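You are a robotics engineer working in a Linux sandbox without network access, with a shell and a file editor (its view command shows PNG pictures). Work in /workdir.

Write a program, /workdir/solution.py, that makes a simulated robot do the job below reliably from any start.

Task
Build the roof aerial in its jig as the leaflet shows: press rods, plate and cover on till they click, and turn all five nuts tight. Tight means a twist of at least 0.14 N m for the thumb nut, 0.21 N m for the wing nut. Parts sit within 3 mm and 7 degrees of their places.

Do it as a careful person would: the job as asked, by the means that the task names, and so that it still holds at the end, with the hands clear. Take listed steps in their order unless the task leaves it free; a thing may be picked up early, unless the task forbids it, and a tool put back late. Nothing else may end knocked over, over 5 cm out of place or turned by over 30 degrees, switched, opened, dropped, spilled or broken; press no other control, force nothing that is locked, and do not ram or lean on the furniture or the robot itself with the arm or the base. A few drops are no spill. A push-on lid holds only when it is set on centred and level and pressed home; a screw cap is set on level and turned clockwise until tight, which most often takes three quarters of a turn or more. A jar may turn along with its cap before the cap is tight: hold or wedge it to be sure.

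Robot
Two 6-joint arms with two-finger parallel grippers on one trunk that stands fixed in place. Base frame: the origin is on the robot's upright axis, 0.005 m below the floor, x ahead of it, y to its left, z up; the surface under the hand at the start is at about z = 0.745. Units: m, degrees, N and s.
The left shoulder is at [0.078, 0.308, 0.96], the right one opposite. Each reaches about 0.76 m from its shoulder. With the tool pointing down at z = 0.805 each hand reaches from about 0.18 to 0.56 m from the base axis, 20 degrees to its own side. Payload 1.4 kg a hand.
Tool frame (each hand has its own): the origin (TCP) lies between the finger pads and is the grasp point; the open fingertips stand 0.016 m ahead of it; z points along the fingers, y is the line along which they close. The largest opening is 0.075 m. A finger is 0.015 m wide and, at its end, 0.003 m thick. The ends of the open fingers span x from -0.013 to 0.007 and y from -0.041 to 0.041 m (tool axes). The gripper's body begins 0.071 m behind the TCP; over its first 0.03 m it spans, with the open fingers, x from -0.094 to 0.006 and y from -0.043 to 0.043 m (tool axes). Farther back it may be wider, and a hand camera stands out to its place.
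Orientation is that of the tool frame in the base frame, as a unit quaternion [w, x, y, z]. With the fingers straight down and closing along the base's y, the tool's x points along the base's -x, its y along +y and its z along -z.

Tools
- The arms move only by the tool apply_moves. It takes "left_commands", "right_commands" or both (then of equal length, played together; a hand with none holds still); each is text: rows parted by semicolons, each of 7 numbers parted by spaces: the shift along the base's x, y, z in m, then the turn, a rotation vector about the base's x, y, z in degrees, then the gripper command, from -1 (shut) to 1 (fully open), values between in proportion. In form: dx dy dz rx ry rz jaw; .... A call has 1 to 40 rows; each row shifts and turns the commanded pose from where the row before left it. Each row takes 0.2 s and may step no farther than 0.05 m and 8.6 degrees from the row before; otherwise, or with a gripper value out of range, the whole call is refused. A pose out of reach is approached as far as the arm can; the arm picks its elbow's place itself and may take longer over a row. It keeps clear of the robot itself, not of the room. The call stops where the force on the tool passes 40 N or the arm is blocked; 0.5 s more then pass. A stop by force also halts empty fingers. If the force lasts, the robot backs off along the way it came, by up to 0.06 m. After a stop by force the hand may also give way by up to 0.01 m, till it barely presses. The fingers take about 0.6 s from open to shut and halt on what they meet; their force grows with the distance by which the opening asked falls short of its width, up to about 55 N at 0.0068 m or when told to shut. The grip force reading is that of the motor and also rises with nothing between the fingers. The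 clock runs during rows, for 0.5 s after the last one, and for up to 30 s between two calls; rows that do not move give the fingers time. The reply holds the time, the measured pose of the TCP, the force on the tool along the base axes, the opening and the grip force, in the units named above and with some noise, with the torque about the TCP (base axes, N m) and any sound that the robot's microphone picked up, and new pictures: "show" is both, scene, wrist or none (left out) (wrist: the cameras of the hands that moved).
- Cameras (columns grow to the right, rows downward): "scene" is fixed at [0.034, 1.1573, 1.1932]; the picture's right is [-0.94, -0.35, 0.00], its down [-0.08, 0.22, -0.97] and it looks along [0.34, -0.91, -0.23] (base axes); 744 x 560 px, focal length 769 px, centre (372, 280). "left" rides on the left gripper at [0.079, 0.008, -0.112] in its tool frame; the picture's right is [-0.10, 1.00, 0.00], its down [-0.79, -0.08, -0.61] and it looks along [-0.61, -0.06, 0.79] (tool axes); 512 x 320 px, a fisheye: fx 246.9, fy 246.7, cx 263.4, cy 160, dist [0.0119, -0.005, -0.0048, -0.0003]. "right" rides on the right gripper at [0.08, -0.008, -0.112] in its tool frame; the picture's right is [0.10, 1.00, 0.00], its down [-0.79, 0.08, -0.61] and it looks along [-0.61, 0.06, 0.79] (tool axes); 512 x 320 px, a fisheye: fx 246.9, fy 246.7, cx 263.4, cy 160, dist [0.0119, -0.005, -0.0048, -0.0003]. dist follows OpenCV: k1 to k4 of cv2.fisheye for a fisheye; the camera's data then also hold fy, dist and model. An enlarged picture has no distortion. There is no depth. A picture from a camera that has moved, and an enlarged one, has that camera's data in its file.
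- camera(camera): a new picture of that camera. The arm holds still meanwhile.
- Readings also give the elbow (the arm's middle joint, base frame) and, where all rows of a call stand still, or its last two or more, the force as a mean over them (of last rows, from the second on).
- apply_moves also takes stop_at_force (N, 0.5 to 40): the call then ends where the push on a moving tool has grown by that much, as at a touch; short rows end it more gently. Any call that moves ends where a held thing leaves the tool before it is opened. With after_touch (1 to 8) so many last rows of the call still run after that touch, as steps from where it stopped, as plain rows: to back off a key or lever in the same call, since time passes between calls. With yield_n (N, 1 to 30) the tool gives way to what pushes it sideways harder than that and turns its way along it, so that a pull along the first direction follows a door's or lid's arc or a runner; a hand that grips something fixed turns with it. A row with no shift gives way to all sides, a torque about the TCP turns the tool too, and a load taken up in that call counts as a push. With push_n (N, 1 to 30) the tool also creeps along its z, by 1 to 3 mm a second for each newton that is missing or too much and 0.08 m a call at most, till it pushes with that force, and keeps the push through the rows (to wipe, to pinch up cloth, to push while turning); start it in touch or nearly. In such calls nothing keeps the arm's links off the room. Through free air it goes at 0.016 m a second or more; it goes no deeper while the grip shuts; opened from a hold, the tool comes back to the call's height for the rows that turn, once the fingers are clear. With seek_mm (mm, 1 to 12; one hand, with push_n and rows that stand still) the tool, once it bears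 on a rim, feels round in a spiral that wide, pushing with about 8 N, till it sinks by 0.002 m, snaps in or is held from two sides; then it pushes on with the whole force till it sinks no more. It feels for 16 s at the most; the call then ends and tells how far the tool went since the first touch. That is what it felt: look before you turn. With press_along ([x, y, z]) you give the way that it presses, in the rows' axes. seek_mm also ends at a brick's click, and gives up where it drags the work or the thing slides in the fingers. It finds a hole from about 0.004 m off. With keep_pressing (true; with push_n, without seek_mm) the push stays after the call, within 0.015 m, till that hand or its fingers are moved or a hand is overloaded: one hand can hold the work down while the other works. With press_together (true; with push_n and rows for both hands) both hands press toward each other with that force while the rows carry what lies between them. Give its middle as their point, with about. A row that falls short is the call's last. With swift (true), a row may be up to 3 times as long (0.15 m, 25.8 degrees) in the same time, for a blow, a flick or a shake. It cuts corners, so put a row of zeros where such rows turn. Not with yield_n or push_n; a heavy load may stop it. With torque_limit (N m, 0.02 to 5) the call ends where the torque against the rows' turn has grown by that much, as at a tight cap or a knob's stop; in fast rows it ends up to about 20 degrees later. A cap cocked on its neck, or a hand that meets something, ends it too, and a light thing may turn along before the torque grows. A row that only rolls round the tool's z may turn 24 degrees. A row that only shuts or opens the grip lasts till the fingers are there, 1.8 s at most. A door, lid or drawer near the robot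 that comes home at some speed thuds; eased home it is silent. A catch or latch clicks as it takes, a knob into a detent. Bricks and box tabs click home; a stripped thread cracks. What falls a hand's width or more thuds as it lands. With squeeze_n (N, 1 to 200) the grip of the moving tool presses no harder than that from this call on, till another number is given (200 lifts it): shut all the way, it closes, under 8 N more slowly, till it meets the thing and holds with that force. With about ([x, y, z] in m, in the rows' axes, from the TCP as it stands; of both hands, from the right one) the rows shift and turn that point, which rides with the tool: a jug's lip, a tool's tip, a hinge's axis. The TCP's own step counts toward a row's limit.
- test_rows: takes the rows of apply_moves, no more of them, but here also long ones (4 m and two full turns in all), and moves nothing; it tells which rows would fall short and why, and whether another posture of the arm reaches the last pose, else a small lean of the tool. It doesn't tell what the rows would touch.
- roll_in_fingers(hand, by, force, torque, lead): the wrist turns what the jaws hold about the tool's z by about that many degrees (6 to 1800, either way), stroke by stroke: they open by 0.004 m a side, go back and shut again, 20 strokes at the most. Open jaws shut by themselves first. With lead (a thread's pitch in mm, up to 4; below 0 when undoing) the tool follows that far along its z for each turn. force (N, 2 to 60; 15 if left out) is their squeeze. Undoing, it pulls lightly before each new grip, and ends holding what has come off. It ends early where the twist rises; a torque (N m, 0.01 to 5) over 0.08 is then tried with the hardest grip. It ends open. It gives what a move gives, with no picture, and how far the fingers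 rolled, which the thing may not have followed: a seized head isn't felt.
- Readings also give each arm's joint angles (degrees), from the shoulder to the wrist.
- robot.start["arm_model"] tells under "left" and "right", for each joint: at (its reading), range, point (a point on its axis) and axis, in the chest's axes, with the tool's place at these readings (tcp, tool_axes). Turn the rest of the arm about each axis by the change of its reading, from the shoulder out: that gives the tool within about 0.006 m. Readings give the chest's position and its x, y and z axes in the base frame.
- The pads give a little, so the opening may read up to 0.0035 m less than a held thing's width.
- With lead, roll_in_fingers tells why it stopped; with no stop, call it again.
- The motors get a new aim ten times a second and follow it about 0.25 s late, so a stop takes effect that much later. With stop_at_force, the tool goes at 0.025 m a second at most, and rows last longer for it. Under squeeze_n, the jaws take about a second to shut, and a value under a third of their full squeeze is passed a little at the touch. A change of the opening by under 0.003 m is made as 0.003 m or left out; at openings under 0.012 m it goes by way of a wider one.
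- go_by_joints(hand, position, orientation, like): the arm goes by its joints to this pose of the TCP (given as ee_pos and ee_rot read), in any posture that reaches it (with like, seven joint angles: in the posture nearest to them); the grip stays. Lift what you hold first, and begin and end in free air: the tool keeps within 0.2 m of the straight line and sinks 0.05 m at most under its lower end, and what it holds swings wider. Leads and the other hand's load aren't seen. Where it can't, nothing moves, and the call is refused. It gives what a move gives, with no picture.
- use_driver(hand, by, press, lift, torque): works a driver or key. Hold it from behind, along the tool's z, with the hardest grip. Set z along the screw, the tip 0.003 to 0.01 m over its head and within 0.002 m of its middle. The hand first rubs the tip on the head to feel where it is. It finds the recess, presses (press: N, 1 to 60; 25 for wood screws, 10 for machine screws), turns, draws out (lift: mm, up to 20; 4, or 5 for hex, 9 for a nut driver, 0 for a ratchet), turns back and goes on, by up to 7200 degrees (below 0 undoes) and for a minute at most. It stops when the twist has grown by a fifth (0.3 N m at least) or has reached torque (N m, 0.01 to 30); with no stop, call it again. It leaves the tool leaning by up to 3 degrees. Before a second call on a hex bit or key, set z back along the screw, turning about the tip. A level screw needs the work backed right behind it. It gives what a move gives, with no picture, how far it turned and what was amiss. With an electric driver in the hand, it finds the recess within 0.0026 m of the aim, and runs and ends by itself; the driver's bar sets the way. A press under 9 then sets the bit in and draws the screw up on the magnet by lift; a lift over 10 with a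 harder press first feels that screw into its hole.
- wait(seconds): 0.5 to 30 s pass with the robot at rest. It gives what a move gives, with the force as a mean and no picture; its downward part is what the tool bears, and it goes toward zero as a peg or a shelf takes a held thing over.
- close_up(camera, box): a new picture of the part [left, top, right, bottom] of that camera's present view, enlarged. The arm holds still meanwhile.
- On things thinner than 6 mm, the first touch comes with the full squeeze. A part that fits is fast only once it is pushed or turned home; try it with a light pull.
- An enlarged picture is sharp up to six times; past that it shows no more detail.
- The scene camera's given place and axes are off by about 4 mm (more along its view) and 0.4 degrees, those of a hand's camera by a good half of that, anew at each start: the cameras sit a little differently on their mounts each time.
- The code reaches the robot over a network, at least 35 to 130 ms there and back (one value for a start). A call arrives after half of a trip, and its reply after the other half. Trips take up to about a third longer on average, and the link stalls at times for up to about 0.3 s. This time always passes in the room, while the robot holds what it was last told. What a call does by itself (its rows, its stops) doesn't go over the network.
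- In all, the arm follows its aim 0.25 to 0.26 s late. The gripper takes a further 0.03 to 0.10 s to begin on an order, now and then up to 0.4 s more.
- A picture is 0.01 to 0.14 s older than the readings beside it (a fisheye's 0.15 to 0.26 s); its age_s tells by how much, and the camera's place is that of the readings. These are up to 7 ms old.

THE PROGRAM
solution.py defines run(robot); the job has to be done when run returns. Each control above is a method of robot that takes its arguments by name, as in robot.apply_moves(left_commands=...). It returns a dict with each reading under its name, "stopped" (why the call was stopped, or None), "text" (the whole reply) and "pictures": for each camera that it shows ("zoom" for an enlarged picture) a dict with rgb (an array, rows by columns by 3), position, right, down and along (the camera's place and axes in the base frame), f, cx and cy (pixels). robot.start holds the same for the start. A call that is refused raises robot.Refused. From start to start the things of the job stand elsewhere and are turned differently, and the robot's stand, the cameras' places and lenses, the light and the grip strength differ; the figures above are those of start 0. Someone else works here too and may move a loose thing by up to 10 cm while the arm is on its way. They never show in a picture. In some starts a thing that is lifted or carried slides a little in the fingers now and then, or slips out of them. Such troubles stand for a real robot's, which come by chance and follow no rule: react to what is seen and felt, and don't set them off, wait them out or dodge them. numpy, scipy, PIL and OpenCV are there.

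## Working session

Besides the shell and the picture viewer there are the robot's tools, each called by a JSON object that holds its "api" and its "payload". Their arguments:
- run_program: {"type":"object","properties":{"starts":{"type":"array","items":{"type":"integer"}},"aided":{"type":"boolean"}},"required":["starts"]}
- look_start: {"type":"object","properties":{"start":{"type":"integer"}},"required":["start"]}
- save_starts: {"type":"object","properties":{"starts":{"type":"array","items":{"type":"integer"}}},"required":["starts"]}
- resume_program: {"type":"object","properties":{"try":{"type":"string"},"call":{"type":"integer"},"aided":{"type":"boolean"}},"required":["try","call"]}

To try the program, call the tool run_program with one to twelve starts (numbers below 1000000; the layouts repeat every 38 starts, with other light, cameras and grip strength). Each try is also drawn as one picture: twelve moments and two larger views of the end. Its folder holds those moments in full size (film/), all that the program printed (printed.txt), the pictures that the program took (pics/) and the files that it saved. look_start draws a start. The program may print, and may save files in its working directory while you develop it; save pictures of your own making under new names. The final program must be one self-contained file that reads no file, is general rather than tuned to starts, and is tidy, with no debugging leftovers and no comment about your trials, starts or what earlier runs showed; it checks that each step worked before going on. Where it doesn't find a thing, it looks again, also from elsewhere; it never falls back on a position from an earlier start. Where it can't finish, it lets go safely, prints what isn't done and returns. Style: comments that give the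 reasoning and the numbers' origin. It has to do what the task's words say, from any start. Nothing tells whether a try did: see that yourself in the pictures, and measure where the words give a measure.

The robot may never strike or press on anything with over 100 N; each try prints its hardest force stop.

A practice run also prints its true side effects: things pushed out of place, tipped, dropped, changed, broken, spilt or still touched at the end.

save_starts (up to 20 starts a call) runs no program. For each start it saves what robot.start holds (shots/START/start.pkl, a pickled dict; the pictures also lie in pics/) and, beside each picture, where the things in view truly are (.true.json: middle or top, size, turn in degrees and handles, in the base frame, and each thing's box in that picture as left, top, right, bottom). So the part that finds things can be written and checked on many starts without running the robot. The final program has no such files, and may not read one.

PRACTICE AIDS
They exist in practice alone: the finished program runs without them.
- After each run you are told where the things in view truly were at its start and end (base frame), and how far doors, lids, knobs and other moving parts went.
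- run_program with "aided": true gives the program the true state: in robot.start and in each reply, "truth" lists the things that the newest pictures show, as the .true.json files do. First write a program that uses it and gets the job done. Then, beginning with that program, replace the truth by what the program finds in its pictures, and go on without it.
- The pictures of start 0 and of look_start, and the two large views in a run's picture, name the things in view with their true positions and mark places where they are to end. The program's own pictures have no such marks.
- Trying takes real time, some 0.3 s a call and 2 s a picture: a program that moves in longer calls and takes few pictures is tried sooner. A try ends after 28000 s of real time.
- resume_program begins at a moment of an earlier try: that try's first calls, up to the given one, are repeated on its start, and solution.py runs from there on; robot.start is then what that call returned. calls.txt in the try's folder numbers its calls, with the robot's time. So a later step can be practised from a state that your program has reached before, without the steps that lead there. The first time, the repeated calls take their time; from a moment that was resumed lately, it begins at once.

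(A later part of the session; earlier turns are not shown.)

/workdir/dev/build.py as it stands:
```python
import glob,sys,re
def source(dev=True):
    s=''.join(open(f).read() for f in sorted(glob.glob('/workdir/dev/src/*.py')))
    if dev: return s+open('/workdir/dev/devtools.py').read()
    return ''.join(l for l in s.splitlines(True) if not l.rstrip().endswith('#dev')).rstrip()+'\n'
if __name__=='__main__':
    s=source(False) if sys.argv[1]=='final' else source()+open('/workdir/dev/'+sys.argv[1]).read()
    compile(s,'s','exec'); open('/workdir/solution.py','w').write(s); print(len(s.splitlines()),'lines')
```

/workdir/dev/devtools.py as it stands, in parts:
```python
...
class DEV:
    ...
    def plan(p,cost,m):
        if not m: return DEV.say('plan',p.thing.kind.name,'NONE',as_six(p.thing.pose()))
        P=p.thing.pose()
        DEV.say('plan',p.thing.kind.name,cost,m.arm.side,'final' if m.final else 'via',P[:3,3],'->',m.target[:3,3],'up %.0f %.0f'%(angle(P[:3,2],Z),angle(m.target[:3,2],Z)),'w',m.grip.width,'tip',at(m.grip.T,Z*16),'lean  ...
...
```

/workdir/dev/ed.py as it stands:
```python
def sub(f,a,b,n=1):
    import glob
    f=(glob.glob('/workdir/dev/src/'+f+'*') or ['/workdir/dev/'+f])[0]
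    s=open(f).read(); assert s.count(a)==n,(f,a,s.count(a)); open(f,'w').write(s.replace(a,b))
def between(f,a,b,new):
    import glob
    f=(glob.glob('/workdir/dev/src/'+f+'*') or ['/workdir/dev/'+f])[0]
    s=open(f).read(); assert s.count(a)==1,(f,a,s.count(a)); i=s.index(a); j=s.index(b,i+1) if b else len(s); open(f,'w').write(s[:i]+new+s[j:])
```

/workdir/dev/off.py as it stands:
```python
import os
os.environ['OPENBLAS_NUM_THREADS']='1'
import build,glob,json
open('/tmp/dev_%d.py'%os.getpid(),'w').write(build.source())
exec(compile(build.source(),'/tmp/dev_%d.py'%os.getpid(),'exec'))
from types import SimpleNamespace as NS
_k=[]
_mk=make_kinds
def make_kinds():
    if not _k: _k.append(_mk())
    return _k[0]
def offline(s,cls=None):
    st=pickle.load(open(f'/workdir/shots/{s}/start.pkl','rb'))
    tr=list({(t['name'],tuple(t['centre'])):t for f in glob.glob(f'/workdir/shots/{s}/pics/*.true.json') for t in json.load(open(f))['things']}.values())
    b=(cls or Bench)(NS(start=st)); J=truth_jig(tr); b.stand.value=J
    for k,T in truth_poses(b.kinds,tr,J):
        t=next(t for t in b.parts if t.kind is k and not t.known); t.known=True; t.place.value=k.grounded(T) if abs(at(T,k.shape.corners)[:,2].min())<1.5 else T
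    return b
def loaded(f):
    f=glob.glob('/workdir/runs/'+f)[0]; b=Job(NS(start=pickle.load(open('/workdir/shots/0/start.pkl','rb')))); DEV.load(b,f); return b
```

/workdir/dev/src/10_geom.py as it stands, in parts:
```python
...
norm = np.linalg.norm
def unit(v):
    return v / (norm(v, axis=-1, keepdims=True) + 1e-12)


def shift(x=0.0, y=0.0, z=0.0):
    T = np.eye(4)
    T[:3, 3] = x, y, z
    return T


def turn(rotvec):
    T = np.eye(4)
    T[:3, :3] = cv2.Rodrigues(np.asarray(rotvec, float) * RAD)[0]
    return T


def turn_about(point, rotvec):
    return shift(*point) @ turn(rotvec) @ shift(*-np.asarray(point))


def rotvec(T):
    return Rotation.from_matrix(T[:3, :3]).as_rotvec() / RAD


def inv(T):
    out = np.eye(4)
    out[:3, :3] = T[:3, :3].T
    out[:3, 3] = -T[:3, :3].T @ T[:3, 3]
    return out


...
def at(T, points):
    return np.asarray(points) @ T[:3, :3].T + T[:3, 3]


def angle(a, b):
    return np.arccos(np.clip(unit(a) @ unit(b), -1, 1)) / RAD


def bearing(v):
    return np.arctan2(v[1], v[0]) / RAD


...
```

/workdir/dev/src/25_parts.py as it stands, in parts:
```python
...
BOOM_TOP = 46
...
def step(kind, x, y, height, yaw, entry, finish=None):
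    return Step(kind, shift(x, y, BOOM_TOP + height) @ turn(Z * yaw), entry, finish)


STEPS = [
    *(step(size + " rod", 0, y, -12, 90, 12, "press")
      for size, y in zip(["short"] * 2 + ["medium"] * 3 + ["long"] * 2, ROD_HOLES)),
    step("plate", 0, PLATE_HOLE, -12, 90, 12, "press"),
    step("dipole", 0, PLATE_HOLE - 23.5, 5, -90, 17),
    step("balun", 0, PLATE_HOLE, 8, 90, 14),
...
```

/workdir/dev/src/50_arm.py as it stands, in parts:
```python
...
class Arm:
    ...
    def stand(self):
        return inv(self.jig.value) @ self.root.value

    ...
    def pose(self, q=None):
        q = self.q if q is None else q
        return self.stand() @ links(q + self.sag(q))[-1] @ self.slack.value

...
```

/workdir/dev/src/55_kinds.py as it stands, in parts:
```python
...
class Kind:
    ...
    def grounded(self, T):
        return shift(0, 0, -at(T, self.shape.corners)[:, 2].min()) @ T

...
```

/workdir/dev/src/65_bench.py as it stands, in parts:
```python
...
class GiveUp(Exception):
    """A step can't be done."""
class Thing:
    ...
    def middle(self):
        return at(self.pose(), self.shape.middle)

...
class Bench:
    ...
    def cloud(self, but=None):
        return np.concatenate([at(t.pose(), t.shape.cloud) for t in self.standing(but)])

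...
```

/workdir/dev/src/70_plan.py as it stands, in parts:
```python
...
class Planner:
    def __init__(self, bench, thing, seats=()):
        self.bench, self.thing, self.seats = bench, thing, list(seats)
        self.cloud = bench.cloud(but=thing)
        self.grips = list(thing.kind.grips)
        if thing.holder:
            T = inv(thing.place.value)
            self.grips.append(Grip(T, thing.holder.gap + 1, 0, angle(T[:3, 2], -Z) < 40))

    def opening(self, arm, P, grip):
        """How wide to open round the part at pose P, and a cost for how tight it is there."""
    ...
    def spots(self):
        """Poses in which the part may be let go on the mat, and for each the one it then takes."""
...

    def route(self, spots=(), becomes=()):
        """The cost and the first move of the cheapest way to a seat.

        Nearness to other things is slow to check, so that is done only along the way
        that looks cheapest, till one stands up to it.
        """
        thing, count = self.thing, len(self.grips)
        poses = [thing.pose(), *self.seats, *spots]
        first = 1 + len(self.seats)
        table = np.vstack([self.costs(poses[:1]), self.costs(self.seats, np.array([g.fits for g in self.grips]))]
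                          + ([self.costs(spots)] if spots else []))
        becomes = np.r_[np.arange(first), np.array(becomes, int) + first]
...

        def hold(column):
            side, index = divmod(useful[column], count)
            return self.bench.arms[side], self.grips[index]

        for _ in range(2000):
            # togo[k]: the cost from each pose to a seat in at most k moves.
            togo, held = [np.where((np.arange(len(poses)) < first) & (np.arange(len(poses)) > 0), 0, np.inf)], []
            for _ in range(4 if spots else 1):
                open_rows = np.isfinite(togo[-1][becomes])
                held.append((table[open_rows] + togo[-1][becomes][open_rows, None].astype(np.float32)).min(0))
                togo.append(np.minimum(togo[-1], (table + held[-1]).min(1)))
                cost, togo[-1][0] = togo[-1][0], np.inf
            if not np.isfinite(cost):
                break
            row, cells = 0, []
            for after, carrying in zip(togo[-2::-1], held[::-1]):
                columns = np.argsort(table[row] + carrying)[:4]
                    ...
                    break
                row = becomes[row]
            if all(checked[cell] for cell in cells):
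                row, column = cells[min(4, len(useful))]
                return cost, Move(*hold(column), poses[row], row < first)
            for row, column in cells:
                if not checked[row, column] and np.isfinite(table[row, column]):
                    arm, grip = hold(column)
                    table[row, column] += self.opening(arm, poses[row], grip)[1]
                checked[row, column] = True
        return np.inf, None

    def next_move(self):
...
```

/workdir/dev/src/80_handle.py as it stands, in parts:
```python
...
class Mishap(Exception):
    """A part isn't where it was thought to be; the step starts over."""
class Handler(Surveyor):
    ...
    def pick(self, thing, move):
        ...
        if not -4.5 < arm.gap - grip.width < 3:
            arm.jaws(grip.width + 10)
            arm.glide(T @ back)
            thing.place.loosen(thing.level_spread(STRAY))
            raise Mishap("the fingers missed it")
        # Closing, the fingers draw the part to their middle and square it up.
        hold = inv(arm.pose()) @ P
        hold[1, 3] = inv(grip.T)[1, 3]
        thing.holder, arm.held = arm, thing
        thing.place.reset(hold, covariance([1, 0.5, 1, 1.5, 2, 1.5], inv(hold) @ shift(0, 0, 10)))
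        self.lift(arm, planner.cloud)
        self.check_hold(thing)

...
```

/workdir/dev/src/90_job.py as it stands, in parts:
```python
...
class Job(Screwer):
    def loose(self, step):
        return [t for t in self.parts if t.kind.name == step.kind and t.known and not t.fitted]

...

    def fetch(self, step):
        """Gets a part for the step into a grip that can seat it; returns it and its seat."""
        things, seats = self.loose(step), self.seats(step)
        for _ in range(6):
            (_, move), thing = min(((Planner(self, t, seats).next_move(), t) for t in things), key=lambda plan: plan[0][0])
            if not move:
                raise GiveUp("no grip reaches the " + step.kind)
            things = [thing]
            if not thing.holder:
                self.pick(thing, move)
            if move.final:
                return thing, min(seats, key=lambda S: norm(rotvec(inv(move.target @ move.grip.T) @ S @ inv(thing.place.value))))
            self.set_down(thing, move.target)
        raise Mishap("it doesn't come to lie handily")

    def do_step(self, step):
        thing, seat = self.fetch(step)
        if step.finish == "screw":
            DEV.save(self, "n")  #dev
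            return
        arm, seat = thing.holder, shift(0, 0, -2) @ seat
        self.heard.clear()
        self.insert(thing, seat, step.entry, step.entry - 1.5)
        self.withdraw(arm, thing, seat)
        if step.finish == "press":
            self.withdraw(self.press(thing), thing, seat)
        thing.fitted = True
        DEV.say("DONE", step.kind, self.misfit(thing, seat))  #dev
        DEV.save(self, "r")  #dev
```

```bash
cd /workdir/dev; cat src/20_shape.py src/60_sight.py
```

```text
# ----------------------------------------------------------------------------
# Shapes: unions of convex solids, whose edges are looked for in the pictures.
# ----------------------------------------------------------------------------

class Solid:
    """The convex hull of some points.

    bevel is the radius by which its edges are rounded off. weight tells how far
    its edges are trusted in a picture: bare metal mirrors the mat at its rim.
    """

    def __init__(self, points, bevel=0.0, weight=1.0):
        self.points = np.array(points, float)
        self.bevel, self.weight = bevel, weight
        self.hull = ConvexHull(self.points)
        self.planes = np.unique(self.hull.equations.round(5), axis=0)

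    def edges(self):
        """Yields (one end, other end, one face's normal, other face's normal)."""
        hull = self.hull
        for i, neighbours in enumerate(hull.neighbors):
            for k, j in enumerate(neighbours):
                n0, n1 = hull.equations[[i, j], :3]
                if i < j and n0 @ n1 < 0.9999:
                    a, b = self.points[np.delete(hull.simplices[i], k)]
                    yield a, b, n0, n1

    def surface(self, spacing):
        """Points strewn over the faces."""
        random = np.random.default_rng(0)
        faces = self.points[self.hull.simplices]
        areas = norm(np.cross(faces[:, 1] - faces[:, 0], faces[:, 2] - faces[:, 0]), axis=1) / 2
        faces = random.choice(faces, int(areas.sum() / spacing ** 2) + 1, p=areas / areas.sum())
        return np.einsum("nk,nkp->np", random.dirichlet(np.ones(3), len(faces)), faces)


def thinned(points, spacing):
    return points[np.unique((points / spacing).round(), axis=0, return_index=True)[1]]


def box(x, y, z, **look):
    """Each side is given as (from, to), or as a half width about zero."""
    spans = [(-s, s) if np.isscalar(s) else s for s in (x, y, z)]
    return Solid(list(itertools.product(*spans)), **look)


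def circle(axis, count):
    u = unit(np.cross(axis, X if abs(axis[0]) < 0.9 else Y))
    a = np.arange(count)[:, None] * 2 * np.pi / count
    return np.cos(a) * u + np.sin(a) * np.cross(axis, u)


def tube(a, b, radius, end_radius=None, **look):
    a, b = np.array(a, float), np.array(b, float)
    rim = circle(unit(b - a), 28 if radius > 8 else 16)
    return Solid(np.r_[a + rim * radius, b + rim * (end_radius or radius)], **look)


def hole(centre, radius, chamfer=0.0, axis=Z, weight=2.0):
    """Edge samples of a hole's mouth, in the row format of Shape.samples."""
    rows = []
    for out in circle(axis, 20):
        slope = unit(axis - out)
        rims = [(radius + chamfer, 0, axis, slope)]
        if chamfer:
            rims.append((radius, chamfer, slope, slope))
        for r, depth, n0, n1 in rims:
            p = centre + out * r
            rows.append([*(p - axis * depth), *np.cross(axis, out), *n0, *n1,
                         *(p + axis * 0.3), 0, weight * r * np.pi / 10 / len(rims), HOLE])
    return rows


CREASE, ROUND, HOLE = range(3)


class Shape:
    """Solids and holes, with points sampled along their edges.

    A sample's row: point, tangent, the two faces' normals, the point from which
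    the line of sight is tested, bevel, weight (mm of trusted edge), kind.
    """

    def __init__(self, solids, holes=(), spacing=1.5):
        self.solids = solids
        faces = max(len(s.planes) for s in solids)
        self.planes = np.array([np.resize(s.planes, (faces, 4)) for s in solids])
        self.boxes = np.array([[s.points.min(0), s.points.max(0)] for s in solids])
        self.corners = np.concatenate([s.points for s in solids])
        self.middle = (self.corners.min(0) + self.corners.max(0)) / 2
        self.radius = norm(self.corners - self.middle, axis=1).max()
        rows = []
        for solid in solids:
            for a, b, n0, n1 in solid.edges():
                length = norm(b - a)
                count = max(1, round(length / spacing / max(1, length / 30) ** 0.4))
                for t in (np.arange(count) + 0.5) / count:
                    p = a + (b - a) * t
                    rows.append([*p, *(b - a) / length, *n0, *n1, *p, solid.bevel,
                                 solid.weight * min(length / count, spacing * 1.5),
                                 ROUND if n0 @ n1 > 0.9 else CREASE])
        rows = np.array(rows)
        self.cloud = thinned(np.concatenate([rows[:, :3], *(s.surface(spacing) for s in solids)]), 2 * spacing)
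        # Where two solids meet flush there is no edge to be seen.
        p, n0, n1 = rows[:, :3], rows[:, 6:9], rows[:, 9:12]
        covered = (self.distance(p + 0.2 * (n0 - n1)) < 0) | (self.distance(p - 0.2 * (n0 - n1)) < 0)
        rows = rows[(~covered | (rows[:, 17] == ROUND)) & (rows[:, 16] > 0)]
        self.samples = np.vstack([rows, *holes])

    def distance(self, points):
        """How far each point is outside (a lower bound); negative inside."""
        heights = self.planes[:, :, :3] @ points.T + self.planes[:, :, 3:]
        return heights.max(1).min(0)

    def hides(self, points, eye, margin=-0.1, count=None):
        """Which points' lines of sight pass through the (first count) solids, grown by margin."""
        sight = eye - points + 1e-9
        hidden = np.zeros(len(points), bool)
        for planes, (low, high) in zip(self.planes[:count], self.boxes):
            a, b = (low - margin - points) / sight, (high + margin - points) / sight
            near = np.minimum(a, b).max(1).clip(0) < np.maximum(a, b).min(1).clip(None, 1)
            near = np.flatnonzero(near & ~hidden)
            if len(near):
                rate = sight[near] @ planes[:, :3].T + 1e-12
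                t = (margin - planes[:, 3] - points[near] @ planes[:, :3].T) / rate
                hidden[near] = (np.where(rate < 0, t, 0).max(1).clip(0)
                                < np.where(rate > 0, t, 1).min(1).clip(None, 1))
        return hidden

    def outline(self, eye):
        """The edge samples seen from eye: points, tangents and weights."""
        s = self.samples
        sight = unit(eye - s[:, :3])
        f0, f1 = (sight * s[:, 6:9]).sum(1), (sight * s[:, 9:12]).sum(1)
        rim = (f0 > 0) != (f1 > 0)
        keep = np.flatnonzero(rim | (f0 > 0) & (s[:, 17] != ROUND))
        keep = keep[~self.hides(s[keep, 12:15], eye)]
        s, sight, rim = s[keep], sight[keep], rim[keep]
        # A rounded edge shows inside the sharp corner: where the line of sight
        # grazes it on the rim, and along its middle elsewhere.
        both = s[:, 6:9] + s[:, 9:12]
        across = unit(np.cross(s[:, 3:6], sight))
        across *= np.sign((across * both).sum(1, keepdims=True))
        inward = both / (1 + (s[:, 6:9] * s[:, 9:12]).sum(1, keepdims=True))
        points = s[:, :3] + s[:, 15:16] * (np.where(rim[:, None], across, unit(both)) - inward)
        return points, s[:, 3:6], s[:, 16] * np.where(rim | (s[:, 17] == HOLE), 1, 0.6)

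# ----------------------------------------------------------------------------
# Fitting a shape's edges to a picture
# ----------------------------------------------------------------------------

class Fit:
    """A shape's pose T in a camera's axes, moved till its edges meet the picture's.

    spread is the covariance of the first guess. in_sight tells which points (camera
    axes) nothing hides. score is the share of the visible edges that were found.
    """

    def __init__(self, picture, shape, T, spread, in_sight):
        self.picture, self.shape, self.in_sight = picture, shape, in_sight
        self.guess, self.T, self.spread = T, T, spread
        self.stiffness = np.linalg.inv(spread)
        self.score = self.length = 0.0

    def edges(self, border=3, rough=False):
        points, tangents, weights = self.shape.outline(inv(self.T)[:3, 3])
        keep = np.flatnonzero(self.picture.shows(at(self.T, points), border))
        if not rough:
            keep = keep[self.in_sight(at(self.T, points[keep]))]
        self.length, self.share = weights[keep].sum(), weights[keep].sum() / weights.sum()
        return points[keep], tangents[keep], weights[keep]

    def strain(self):
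        away = as_six(inv(self.guess) @ self.T)
        return away @ self.stiffness @ away

    def shifted(self, count=1, rough=False):
        """Copies slid to where the edges match best within the spread, the best first."""
        points, tangents, weights = self.edges(-20, rough)
        if self.length < 8:
            return []
        uv, normals, _ = self.picture.trace(self.T, points, tangents)
        middle = np.average(points, 0, weights)
        _, ways, slopes = self.picture.trace(self.T, np.array([middle] * 2), self.T[:2, :3])
        slope = np.linalg.solve(ways, slopes)
        scatter = slope @ self.spread @ slope.T
        far = min(3 * np.sqrt(np.linalg.eigvalsh(scatter)[1]) + 4, 200)
        size = np.sqrt(np.var(uv, 0).sum())
        step = 2 if size < 30 and far < 70 else 4 if size < 90 or far < 50 else 8
        reach = int(far / step) + 1
        scores = self.picture.shift_scores(uv, normals, weights / (self.length + 5), step, reach)
        moves = (np.indices(scores.shape)[::-1].transpose(1, 2, 0) - reach) * step
        scores = scores - 0.005 * ((moves @ np.linalg.inv(scatter + 4 * np.eye(2))) * moves).sum(2)
        peaks = np.argwhere(scores >= cv2.dilate(scores, np.ones((5, 5))))
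        copies = []
        for peak in sorted(map(tuple, peaks), key=lambda p: -scores[p])[:count]:
            other = copy.copy(self)
            other.T = self.T @ nudge(self.spread @ slope.T @ np.linalg.solve(scatter, moves[peak]))
            other.score, other.blur = scores[peak], step
            copies.append(other)
        return copies

    def refine(self):
        blur = 1.5 * self.blur
        while True:
            points, tangents, weights = self.edges()
            if self.length < 8:
                self.score = 0.0
                return self
            uv, normals, slopes = self.picture.trace(self.T, points, tangents)
            offsets, clear = self.picture.edges_near(uv, normals, int(3 * blur + 2))
            away, step = as_six(inv(self.guess) @ self.T), np.zeros(6)
            for _ in range(6):
                # Each sample is drawn to the edges near it, the more the clearer and nearer.
                misses = offsets - (slopes @ step)[:, None]
                pull = clear * np.exp(-0.5 * (misses / blur) ** 2)
                total = pull.sum(1) + 1e-9
                found = weights * total / (total + 0.15)
                # Errors along an edge go together, so 10 mm of it count as one reading.
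                trust = found / blur ** 2 / 10
                self.information = slopes.T @ (slopes * trust[:, None])
                self.pull = slopes.T @ (trust * (pull * misses).sum(1) / total)
                step += np.linalg.solve(self.information + self.stiffness,
                                        self.pull - self.stiffness @ (away + step))
            self.T = self.T @ nudge(step)
            self.score = found.sum() / (self.length + 5)
            if blur < 1.3:
                return self
            blur = max(blur * 0.6, 1.2)

    def best(self):
        """The best fit from several starts, also turned about the least known axis."""
        variances, axes = np.linalg.eigh(self.spread[3:, 3:])
        sigma = np.sqrt(variances[2])
        way = self.spread[:, 3:] @ axes[:, 2] / variances[2]
        # A step of turn moves the shape's rim by about ten pixels.
        radius = min(self.shape.radius * self.picture.f[0] / norm(self.T[:3, 3]), 300)
        step = 10 / radius / RAD
        count = min(round(2.5 * sigma / step), 6)
        starts = []
        for k in range(-count, count + 1):
            self.T = self.guess @ nudge(way * k * step)
            starts += self.shifted(2)
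        starts.sort(key=lambda fit: 0.004 * fit.strain() - fit.score)
        fits = [fit.refine() for fit in starts[:3]]
        return max(fits, key=lambda fit: fit.score - 0.004 * fit.strain(), default=self)

    def reading(self):
        """The pose by the picture alone, and its covariance."""
        noise = np.linalg.inv(self.information + np.diag(about(50, 50) ** -2.0))
        T = self.T @ nudge((noise @ self.pull).clip(-3, 3))
        # The models are true to 0.1 mm or so, which tells most on a small thing's distance.
        eye = inv(self.T)[:3, 3] - self.shape.middle
        depth = eye * 0.1 / min(self.shape.radius, 60)
        noise += covariance(about(0.1, 0.15 / min(self.shape.radius, 60) / RAD))
        noise[:3, :3] += np.outer(depth, depth)
        return T, noise
```

```bash
cd /workdir/dev; cat > t7.py <<'E'
from off import *
import collections
for s in range(20):
    L=[]; 
    for s2 in (s,s+38):
        if not os.path.exists(f'/workdir/shots/{s2}/start.pkl'): continue
        try: b=offline(s2)
        except Exception as e: print(s2,'ERR',e); continue
        print(s2,b.stand.value[:2,3].round(),round(bearing(b.stand.value[:3,0])),' '.join('%s(%.0f,%.0f%s)'%(t.kind.name[:2]+t.kind.name[-1],*t.middle()[:2],',L' if t.pose()[2,2]<.9 else '') for t in b.parts if t.known and (t.kind.name in('thumb nut','wing nut','cover','plate','saddle') or (t.kind.is_rod and s2<38))))
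E
python t7.py; grep -h "part wing" ../runs/*/out.txt | sed 's/.*part//' | sort -u | head -40
```

```text
0 [ 486. -135.] -4 shd(-84,416) shd(216,291,L) med(-84,339) med(86,377) med(3,453,L) lod(-83,378) lod(87,415) ple(-141,267) tht(20,-31) tht(-79,78) sae(80,-215)
38 [ 486. -135.] -4 ple(-141,267) tht(-79,78) cor(-114,-7) sae(80,-215)
1 [468. -62.] 5 shd(-84,416) shd(151,478,L) med(-85,340) med(86,378) med(-85,454) lod(-85,378) lod(85,416) ple(-129,251) tht(145,95) tht(-65,-20) sae(80,-216)
39 [468. -62.] 5 ple(-129,251) tht(145,95) tht(-65,-20) sae(80,-216)
2 [472. -44.] -2 shd(-84,416) shd(214,327,L) med(-84,340) med(86,378) med(-84,454) lod(-84,378) lod(86,416) ple(-98,262) tht(119,79) cor(-101,66) sae(80,-216)
40 [472. -44.] -2 ple(-98,262) tht(119,79) cor(-101,66) sae(80,-216)
3 [386.  65.] 0 shd(-83,416) shd(87,340) med(-83,340) med(87,378) med(-83,454) lod(-83,378) lod(99,472,L) ple(-123,199) tht(-39,72) tht(104,-1) sae(80,-215)
41 [386.  65.] 0 ple(-124,199) tht(-39,71) tht(104,-1) sae(80,-215)
4 [ 364. -112.] -4 shd(-84,415) shd(87,339) med(-84,339) med(86,377) med(-83,454) lod(-83,377) lod(139,459,L) ple(-160,219) tht(23,-35) tht(63,32) sae(81,-216)
42 [ 464. -119.] -4 ple(-161,219) tht(63,32) cor(-125,59) sae(80,-216)
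5 [ 385. -105.] -5 shd(-85,416) shd(86,340) med(-84,340) med(86,377) med(-84,454) lod(-84,378) lod(208,315,L) ple(-112,266) tht(63,-11) tht(135,146) sae(80,-216)
43 [ 385. -105.] -5 ple(-112,266) tht(63,-11) tht(135,146) sae(80,-216)
6 [529. -79.] 5 shd(-84,415) shd(86,339) med(-133,306,L) med(221,300,L) med(-107,505,L) lod(-84,378) lod(129,440,L) ple(-112,201) tht(-76,40) tht(-159,-32) sae(80,-215)
44 [ 301. -220.] -40 ple(-113,201) tht(-77,40) tht(-159,-32) cor(130,68) sae(80,-216)
7 [359.  68.] 7 shd(-83,415) shd(87,339) med(106,449,L) med(86,377) med(-91,479,L) lod(-84,377) lod(213,338,L) ple(-117,252) tht(85,48) tht(37,59) sae(80,-217)
45 [476. -69.] 7 ple(-118,252) tht(84,48) cor(-109,102) sae(80,-216)
8 [ 521. -102.] -6 shd(-84,416) shd(86,339) med(-84,339) med(86,378) med(-84,454) lod(-84,378) lod(86,416) ple(-141,264) tht(-165,40) tht(-21,18) sae(80,-216)
46 [ 521. -102.] -6 ple(-141,264) tht(-165,40) tht(-21,18) sae(80,-216)
9 [444.  21.] 1 shd(-84,416) shd(86,340) med(-84,340) med(86,378) med(-45,456,L) lod(-84,378) lod(86,416) ple(-135,220) tht(71,82) tht(-33,58) sae(80,-215)
47 [444.  21.] 1 ple(-134,220) tht(71,82) tht(-33,58) sae(80,-216)
10 [414. -84.] 4 shd(-84,415) shd(86,339) med(-84,339) med(86,377) med(-129,506,L) lod(-84,377) lod(74,499,L) ple(-111,221) tht(-58,16) tht(-96,4) sae(203,-303)
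48 [414. -84.] 4 ple(-111,221) tht(-58,16) tht(-96,4) sae(203,-303)
11 [398.  -4.] -3 shd(-84,415) shd(86,339) med(210,334,L) med(86,377) med(-52,516,L) lod(-180,387,L) lod(86,415) ple(-102,212) tht(129,-33) cor(-101,28) sae(80,-216)
49 [450.  43.] -3 ple(-103,212) tht(130,-33) cor(-102,27) sae(80,-216)
12 [433.  84.] 4 shd(-84,416) shd(69,457,L) med(-84,340) med(86,377) med(-84,454) lod(-84,378) lod(217,340,L) ple(-98,240) tht(121,50) cor(-151,-9) sae(81,-216)
50 [433.  84.] 4 ple(-98,240) tht(121,50) tht(24,-1) sae(81,-216)
13 [406. -83.] -2 shd(-84,415) shd(81,497,L) med(-84,339) med(86,377) med(-130,456,L) lod(-84,377) lod(211,344,L) ple(-135,219) tht(107,83) tht(24,42) sae(209,-297)
51 [406. -83.] -2 ple(-135,219) tht(107,83) tht(24,42) sae(209,-297)
14 [378.  81.] 2 shd(185,296,L) shd(86,340) med(-84,340) med(86,378) med(-83,453) lod(-84,377) lod(153,498,L) ple(-142,229) tht(136,154) tht(30,19) sae(80,-215)
52 [378.  81.] 2 ple(-142,229) tht(136,155) tht(31,19) sae(80,-216)
15 [509.  24.] -1 shd(62,473,L) shd(203,292,L) med(-84,340) med(86,378) med(-126,480,L) lod(-84,378) lod(86,416) ple(-117,265) tht(-40,-5) cor(-92,78) sae(80,-215)
53 [509.  24.] -1 ple(-117,265) tht(-40,-5) tht(42,84) sae(80,-215)
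16 [406. -32.] 6 shd(-84,416) shd(204,306,L) med(-84,339) med(86,377) med(-84,454) lod(-84,377) lod(86,416) ple(-110,213) tht(-65,48) tht(63,64) sae(80,-216)
54 [351.  12.] 6 ple(-110,214) tht(-65,48) tht(63,65) sae(80,-215)
17 [389. -95.] -1 shd(-84,415) shd(86,339) med(172,461,L) med(87,377) med(-48,464,L) lod(-126,338,L) lod(86,415) ple(-134,220) tht(136,153) tht(-28,52) sae(80,-216)
55 [389. -95.] -1 ple(-134,220) tht(136,153) tht(-28,52) sae(80,-216)
18 [521.  14.] -4 shd(-84,416) shd(86,340) med(-84,339) med(86,378) med(-84,454) lod(-57,496,L) lod(157,479,L) ple(-114,256) tht(135,54) tht(138,129) sae(-176,-228)
56 [521.  14.] -4 ple(-114,256) tht(135,54) tht(138,129) sae(-176,-228)
19 [476.   6.] 5 shd(-83,416) shd(205,314,L) med(-84,340) med(87,377) med(59,478,L) lod(-84,378) lod(86,416) ple(-109,267) tht(-92,191) tht(-49,77) sae(80,-216)
57 [476.   6.] 5 ple(-109,267) tht(-92,191) tht(-49,77) sae(80,-216)
 wing nut (array([ -20.5, -103.1,    7. ]), 'z0 0.1 tilt 88 yaw 161')
 wing nut (array([ -40.8, -131.8,    7. ]), 'z0 0.0 tilt 88 yaw 175')
 wing nut (array([ -42.2, -132.4,    7. ]), 'z0 0.0 tilt 88 yaw 174')
 wing nut (array([ 39. , -46.5,   7. ]), 'z0 0.0 tilt 88 yaw -170')
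 wing nut (array([ 39.4, -47.4,   7. ]), 'z0 -0.0 tilt 88 yaw -167')
 wing nut (array([ 44.5, -95.5,   7. ]), 'z0 0.0 tilt 88 yaw -128')
 wing nut (array([ 46.6, -93.8,   7. ]), 'z0 0.0 tilt 88 yaw -127')
 wing nut (array([ 55.4, -80.6,   7. ]), 'z0 0.1 tilt 89 yaw 23')
 wing nut (array([-119.6,  -55.5,    7. ]), 'z0 0.0 tilt 88 yaw 35')
 wing nut (array([-119.7,  -55.9,    7. ]), 'z0 0.1 tilt 88 yaw 30')
 wing nut (array([-119.8,  -55.9,    7. ]), 'z0 0.1 tilt 88 yaw 33')
 wing nut (array([-137.6, -270.4,    9.5]), 'z0 -0.0 tilt 0 yaw -90')
 wing nut (array([-138.7, -270.9,    9.5]), 'z0 -0.0 tilt 0 yaw 90')
 wing nut (array([-149.5, -102.8,    7. ]), 'z0 -0.0 tilt 88 yaw 54')
 wing nut (array([-161.6, -125.8,    7. ]), 'z0 0.0 tilt 88 yaw -81')
 wing nut (array([-161.9, -125.6,    7. ]), 'z0 0.0 tilt 88 yaw -81')
 wing nut (array([-162.9,  -75.3,    7. ]), 'z0 0.0 tilt 88 yaw 176')
 wing nut (array([-163.2, -126.2,    7.1]), 'z0 0.1 tilt 88 yaw -84')
 wing nut (array([-164.2,  -75.9,    7. ]), 'z0 0.1 tilt 89 yaw 176')
 wing nut (array([-70. , -38.2,   7. ]), 'z0 -0.0 tilt 88 yaw 124')
 wing nut (array([-71. , -39.8,   7. ]), 'z0 -0.0 tilt 88 yaw 132')
 wing nut (array([-85. , -78.6,   7. ]), 'z0 0.1 tilt 88 yaw -42')
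 wing nut (array([-86. , -80.2,   7. ]), 'z0 0.0 tilt 88 yaw -47')
```

```bash
cd /workdir/dev; cat > e.py <<'E'
from ed import *
sub('70_plan','''    def __init__(self, bench, thing, seats=()):
        self.bench, self.thing, self.seats = bench, thing, list(seats)
        self.cloud = bench.cloud(but=thing)
''','''    """Plans for one part. The parts of the coming steps count as standing in their seats."""

    def __init__(self, bench, thing, seats=(), coming=()):
        self.bench, self.thing, self.seats = bench, thing, list(seats)
        self.cloud = np.vstack([bench.cloud(but=thing)] + [at(s.seat, bench.kinds[s.kind].shape.cloud) for s in coming])
''')
sub('70_plan','''    def route(self, spots=(), becomes=()):
        """The cost and the first move of the cheapest way to a seat.

''','''    def route(self, spots=(), becomes=(), early=False):
        """The cost and the first move of the cheapest way to a seat.

        If early, that move is made before the coming steps, and so ends on the mat.
''')
sub('70_plan','''        def hold(column):
''','''        now = Planner(self.bench, thing) if early else self

        def hold(column):
''')
sub('70_plan','''            for _ in range(4 if spots else 1):
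''','''            for k in range(4 if spots else 1):
                if early and k == 3:
                    togo[-1][:first] = np.inf
''')
sub('70_plan','''+= self.opening(arm, poses[row], grip)[1]''','''+= (self if row else now).opening(arm, poses[row], grip)[1]''')
sub('80_handle','''        thing.holder, arm.held = arm, thing
''','''        thing.holder, arm.held = arm, thing
        if thing.kind.propped:
            self.rests = np.r_[self.rests, at(P, thing.shape.cloud[::5])]
''')
between('90_job','''    def fetch(self''','''    def do_step''','''    def clear_away(self, thing, coming, step):
        """Moves a part aside now if, after the coming steps, it would be harder to get at."""
        for _ in range(3):
            planner = Planner(self, thing, self.seats(step), coming)
            later, _ = planner.next_move()
            # What lies under the aerial is also hard to see.
            above = planner.cloud[planner.cloud[:, 2] > BOOM_TOP + 2]
            later += 1.5 * (norm((above - thing.middle())[:, :2], axis=1).min() < 20)
            now, move = planner.route(*planner.spots(), early=True) if later > 3 else (np.inf, None)
            if not now < later - 0.3:
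                break
            DEV.plan(planner, -now, move)  #dev
            self.pick(thing, move)
            self.set_down(thing, move.target)

    def fetch(self, step):
        """Gets a part for the step into a grip that can seat it; returns it and its seat."""
        things, seats = self.loose(step), self.seats(step)
        for _ in range(6):
            (_, move), thing = min(((Planner(self, t, seats).next_move(), t) for t in things), key=lambda plan: plan[0][0])
            if not move:
                raise GiveUp("no grip reaches the " + step.kind)
            things = [thing]
            if not thing.holder:
                self.pick(thing, move)
            if move.final:
                return thing, min(seats, key=lambda S: norm(rotvec(inv(move.target @ move.grip.T) @ S @ inv(thing.place.value))))
            self.set_down(thing, move.target)
        raise Mishap("it doesn't come to lie handily")

''')
E
python e.py
cat > tplan.py <<'E'
from off import *
class Sim(Job):
    def pick(b,t,m): b.moves.append('%s:%s%.0f/%.0f'%(t.kind.name[:2],m.arm.side[0],angle((t.pose()@m.grip.T)[:3,2],-Z),angle((m.target@m.grip.T)[:3,2],-Z))+('' if m.final else '>(%.0f,%.0f)'%tuple(m.target[:2,3]))); b.rests=np.r_[b.rests,at(t.pose(),t.shape.cloud[::5])] if t.kind.propped else b.rests
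    def set_down(b,t,R):
        tilt=angle(R[:3,2],Z); t.place.value=t.kind.grounded(turn_about(R[:3,3],unit(np.cross(R[:3,2],Z))*tilt)@R) if tilt<30 else R
def setup(s,seed=0):
    b=offline(s,Sim); b.moves=[]; rng=np.random.default_rng(s+1000*seed)
    try:
        o=offline(s+38 if s<38 else s-38)
        for u in o.parts:
            if u.known and all(norm(u.middle()-t.middle())>8 for t in b.parts if t.known):
                t=next(t for t in b.parts if t.kind is u.kind and not t.known); t.known=True; t.place.value=u.place.value
    except StopIteration: pass
    for t in b.parts:
        while not t.known:
            n=t.kind.name
            P=shift(rng.uniform(-165,140),rng.uniform(-135,-35) if n=='wing nut' else rng.uniform(-10,100),0)@turn(Z*rng.uniform(0,360))@t.kind.rests[n=='wing nut']
            if KDTree(b.cloud()[:,:2]).query(at(P,t.shape.cloud)[:,:2])[0].min()>2: t.known=True; t.place.value=P
    return b
def simulate(s,seed=0):
    b=setup(s,seed); t0=time.time(); bad=[]
    for t in b.parts:
        k=max(i for i,st in enumerate(STEPS) if st.kind==t.kind.name)
        if not t.kind.is_rod: b.clear_away(t,STEPS[:k],STEPS[k])
    b.moves.append('||')
    for i,st in enumerate(STEPS):
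        try: t,_=b.fetch(st)
        except (GiveUp,Mishap) as e: t=b.loose(st)[0]; bad.append((i,t.kind.name,t.middle().round(),str(e)[:7]))
        t.place.value=st.seat; t.fitted=True
    print('START',s,b.stand.value[:2,3].round(),'%.0fs'%(time.time()-t0),'moves',len(b.moves)-1,'BAD' if bad else '',bad); print('    ',' '.join(m for m in b.moves if '>' in m or m=='||' or max(map(int,m[4:].split('/')))>35),flush=True)
if __name__=='__main__':
    DEV.out=open('/tmp/plan_%s.txt'%sys.argv[1],'w')
    for s in map(int,sys.argv[1:]): simulate(s)
E
(python tplan.py 0 1 2 3 4 5 6 7 8 9 > /tmp/a.txt 2>&1 &  python tplan.py 10 11 12 13 14 15 16 17 18 19 > /tmp/b.txt 2>&1; wait); cat /tmp/a.txt /tmp/b.txt
```

```text
START 0 [ 486. -135.] 16s moves 20 BAD [(1, 'short rod', array([216., 291.,   8.]), 'no grip'), (9, 'balun', array([136., 239.,  17.]), 'no grip'), (11, 'thumb nut', array([ 20., -31.,   8.]), 'no grip'), (18, 'wing nut', array([  32., -117.,    7.]), 'no grip'), (19, 'wing nut', array([120., -63.,   7.]), 'no grip')]
     th:r0/0>(-130,70) co:r0/0>(-90,-240) wi:r8/8>(-122,145) || me:l20/58>(-80,0) wi:l28/40>(-130,70)
START 1 [468. -62.] 16s moves 26 BAD [(19, 'wing nut', array([ 85., -85.,   7.]), 'no grip')]
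     th:l30/30>(-130,-110) th:r0/0>(-110,-240) wi:r28/40>(-130,140) wi:r12/12>(-125,62) || sh:l15/15>(-57,30) sh:l40/38>(-70,100) wi:r28/40>(-110,-240)
START 2 [472. -44.] 22s moves 28 BAD [(19, 'wing nut', array([ -98., -128.,    7.]), 'no grip')]
     th:l30/30>(-130,-190) th:r0/0>(-80,-250) wi:r2/2>(-130,-289) wi:r2/2>(-145,-408) || sh:l50/50>(-116,-29) sh:r0/0>(-99,-36) sh:r40/38>(-110,-30) wi:r28/40>(-70,-230) wi:r28/40>(-90,-240)
START 3 [386.  65.] 19s moves 26 BAD [(19, 'wing nut', array([ -28., -118.,    7.]), 'no grip')]
     th:l10/10>(20,430) th:l0/0>(-90,-110) co:l0/0>(130,70) wi:r28/40>(140,-400) wi:l18/18>(-85,-248) || lo:l40/38>(-100,410) wi:r28/40>(70,-240)
START 4 [ 364. -112.] 15s moves 26 BAD [(7, 'plate', array([-160.,  219.,   17.]), 'no grip')]
     th:r0/0>(-110,150) th:r0/0>(120,-140) wi:r38/30>(140,-400) wi:l18/50>(130,150) wi:r38/30>(70,-410) || lo:l0/0>(60,347) lo:l40/38>(60,360)
START 5 [ 385. -105.] 24s moves 30  []
     th:r0/0>(-130,70) co:r0/0>(-80,-240) wi:r2/2>(-150,11) wi:r22/22>(130,71) wi:r28/28>(-150,219) || lo:l10/10>(36,369) lo:l40/38>(30,380) wi:l28/40>(-130,110) wi:r28/40>(80,-160) wi:l28/40>(-130,70)
START 6 [529. -79.] 13s moves 25 BAD [(4, 'medium rod', array([221., 300.,   8.]), 'no grip'), (12, 'cover', array([130.,  68.,  15.]), 'no grip'), (17, 'strap', array([ 142., -215.,   19.]), 'no grip'), (19, 'wing nut', array([ 32., -98.,   7.]), 'no grip')]
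     th:r0/0>(-110,-240) wi:r28/40>(-140,-290) wi:r28/40>(-140,30) || me:l40/38>(-40,430) me:l22/10>(-40,417) me:l40/38>(-40,430) lo:l15/15>(6,389) lo:l20/58>(-80,-70) ba:l30/30>(-130,100)
START 7 [359.  68.] 37s moves 26 BAD [(7, 'plate', array([-117.,  252.,   17.]), 'no grip'), (19, 'wing nut', array([-172.,  -56.,    7.]), 'no grip')]
     th:l0/0>(130,140) co:r13/13>(-80,-240) wi:l2/2>(130,71) wi:r28/40>(70,-410) || me:l10/68>(60,400) me:l20/58>(60,400) lo:l40/38>(30,390) wi:l28/40>(100,420)
START 8 [ 521. -102.] 11s moves 25 BAD [(9, 'balun', array([136., 239.,  17.]), 'no grip')]
     th:l30/30>(-150,90) co:r10/10>(-110,-230) wi:r22/22>(-130,151) wi:r28/40>(-110,120) wi:r28/40>(-120,50) || wi:l28/40>(-130,50)
START 9 [444.  21.] 28s moves 26 BAD [(4, 'medium rod', array([-45., 456.,   8.]), 'no grip')]
     th:l20/20>(-130,70) th:l10/10>(-110,120) co:l30/30>(-110,-230) wi:r18/18>(-145,28) wi:r28/40>(-60,-290) wi:r38/30>(-110,30) || wi:r38/30>(70,-260)
START 10 [414. -84.] 32s moves 32  []
     th:r0/0>(-130,70) th:r0/0>(-120,130) co:r20/20>(70,-190) wi:r2/2>(-150,11) wi:r2/2>(-90,-231) wi:r22/22>(-150,161) || me:l25/48>(-70,20) lo:l19/38>(-80,-50) wi:r28/40>(70,-260) wi:r28/40>(-120,240) wi:l2/2>(60,351) wi:l28/40>(-130,70)
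START 11 [398.  -4.] 30s moves 34  []
     pl:l0/0>(-120,-60) th:r10/10>(-80,-240) th:l0/0>(-30,360) co:l0/0>(-130,120) wi:r2/2>(-135,38) wi:r28/40>(80,-410) wi:l28/40>(-120,240) || me:l35/38>(-90,410) me:l15/15>(-84,399) me:l40/38>(-90,410) lo:l0/0>(63,380) lo:l40/38>(-100,400) wi:r2/2>(70,-231) wi:r28/40>(70,-240)
START 12 [433.  84.] 22s moves 28 BAD [(19, 'wing nut', array([  34., -131.,    7.]), 'no grip')]
     pl:l0/0>(-120,260) th:l0/0>(-140,-160) wi:l2/2>(-130,159) wi:l2/2>(20,411) || sh:l0/0>(-93,80) sh:l20/58>(80,150) lo:l20/58>(0,360) wi:l28/40>(-100,-240) wi:l18/50>(-100,-240)
START 13 [406. -83.] 30s moves 31  []
     th:r0/0>(-140,40) co:r0/0>(70,-190) wi:r28/40>(-140,-400) wi:l12/12>(30,421) wi:r22/22>(-90,-249) wi:r28/40>(50,-410) || sh:l11/58>(-80,-30) me:l20/58>(70,360) lo:l20/20>(70,347) lo:l40/38>(-40,380) wi:l28/40>(-130,70)
START 14 [378.  81.] 23s moves 28 BAD [(13, 'reflector', array([   0., -422.,   58.]), 'no grip')]
     th:l0/0>(-130,-110) co:l0/0>(130,70) wi:l18/50>(120,430) wi:r32/32>(-95,-232) wi:l2/2>(-135,-182) || sh:l20/58>(-110,40) lo:l19/40>(40,380) wi:r28/40>(50,-420) wi:r28/40>(70,-250)
START 15 [509.  24.] 20s moves 30 BAD [(1, 'short rod', array([203., 292.,   8.]), 'no grip')]
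     th:l0/0>(-140,30) th:l20/20>(-50,430) co:l0/0>(-130,110) wi:r32/32>(-115,-222) wi:r18/50>(-140,-280) wi:r32/32>(-148,-175) wi:r18/50>(-50,-410) || sh:l20/20>(-104,-39) sh:r40/38>(-110,-50) me:l20/58>(-70,10) wi:r28/40>(-110,-240)
START 16 [406. -32.] 26s moves 30  []
     th:l0/0>(-130,70) th:r20/20>(-140,120) co:r13/13>(-110,-240) wi:r28/40>(-140,-400) wi:l2/2>(130,141) wi:r22/22>(-60,-271) || sh:l20/20>(74,69) sh:l40/38>(-70,20) wi:r28/40>(80,-160) wi:l18/50>(-90,-240)
START 17 [389. -95.] 25s moves 28 BAD [(19, 'wing nut', array([-166., -102.,    7.]), 'no grip')]
     th:l10/10>(-150,140) co:r0/0>(-80,-240) wi:r22/22>(130,71) wi:l2/2>(-130,61) || me:l20/58>(-50,380) me:l20/58>(-60,400) lo:l10/68>(-10,380) wi:r18/50>(-120,240) wi:l38/30>(-130,140)
START 18 [521.  14.] 10s moves 22 BAD [(9, 'balun', array([136., 240.,  17.]), 'no grip'), (10, 'thumb nut', array([135.,  54.,   8.]), 'no grip'), (11, 'thumb nut', array([138., 129.,   8.]), 'no grip'), (19, 'wing nut', array([ 33., -68.,   7.]), 'no grip')]
     wi:r28/40>(-140,-140) wi:r48/20>(-90,-240) || lo:l0/50>(-123,-60) lo:r10/68>(-70,0) lo:l45/45>(-44,389) lo:l40/38>(-50,400)
START 19 [476.   6.] 16s moves 28  []
     th:l0/0>(-130,110) wi:r22/22>(-115,-222) wi:r42/42>(-145,-288) wi:r38/30>(-140,-160) || sh:l20/58>(-60,-30) me:l18/69>(-60,-30) wi:r28/40>(-80,-230) wi:r28/40>(-110,-240)
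```

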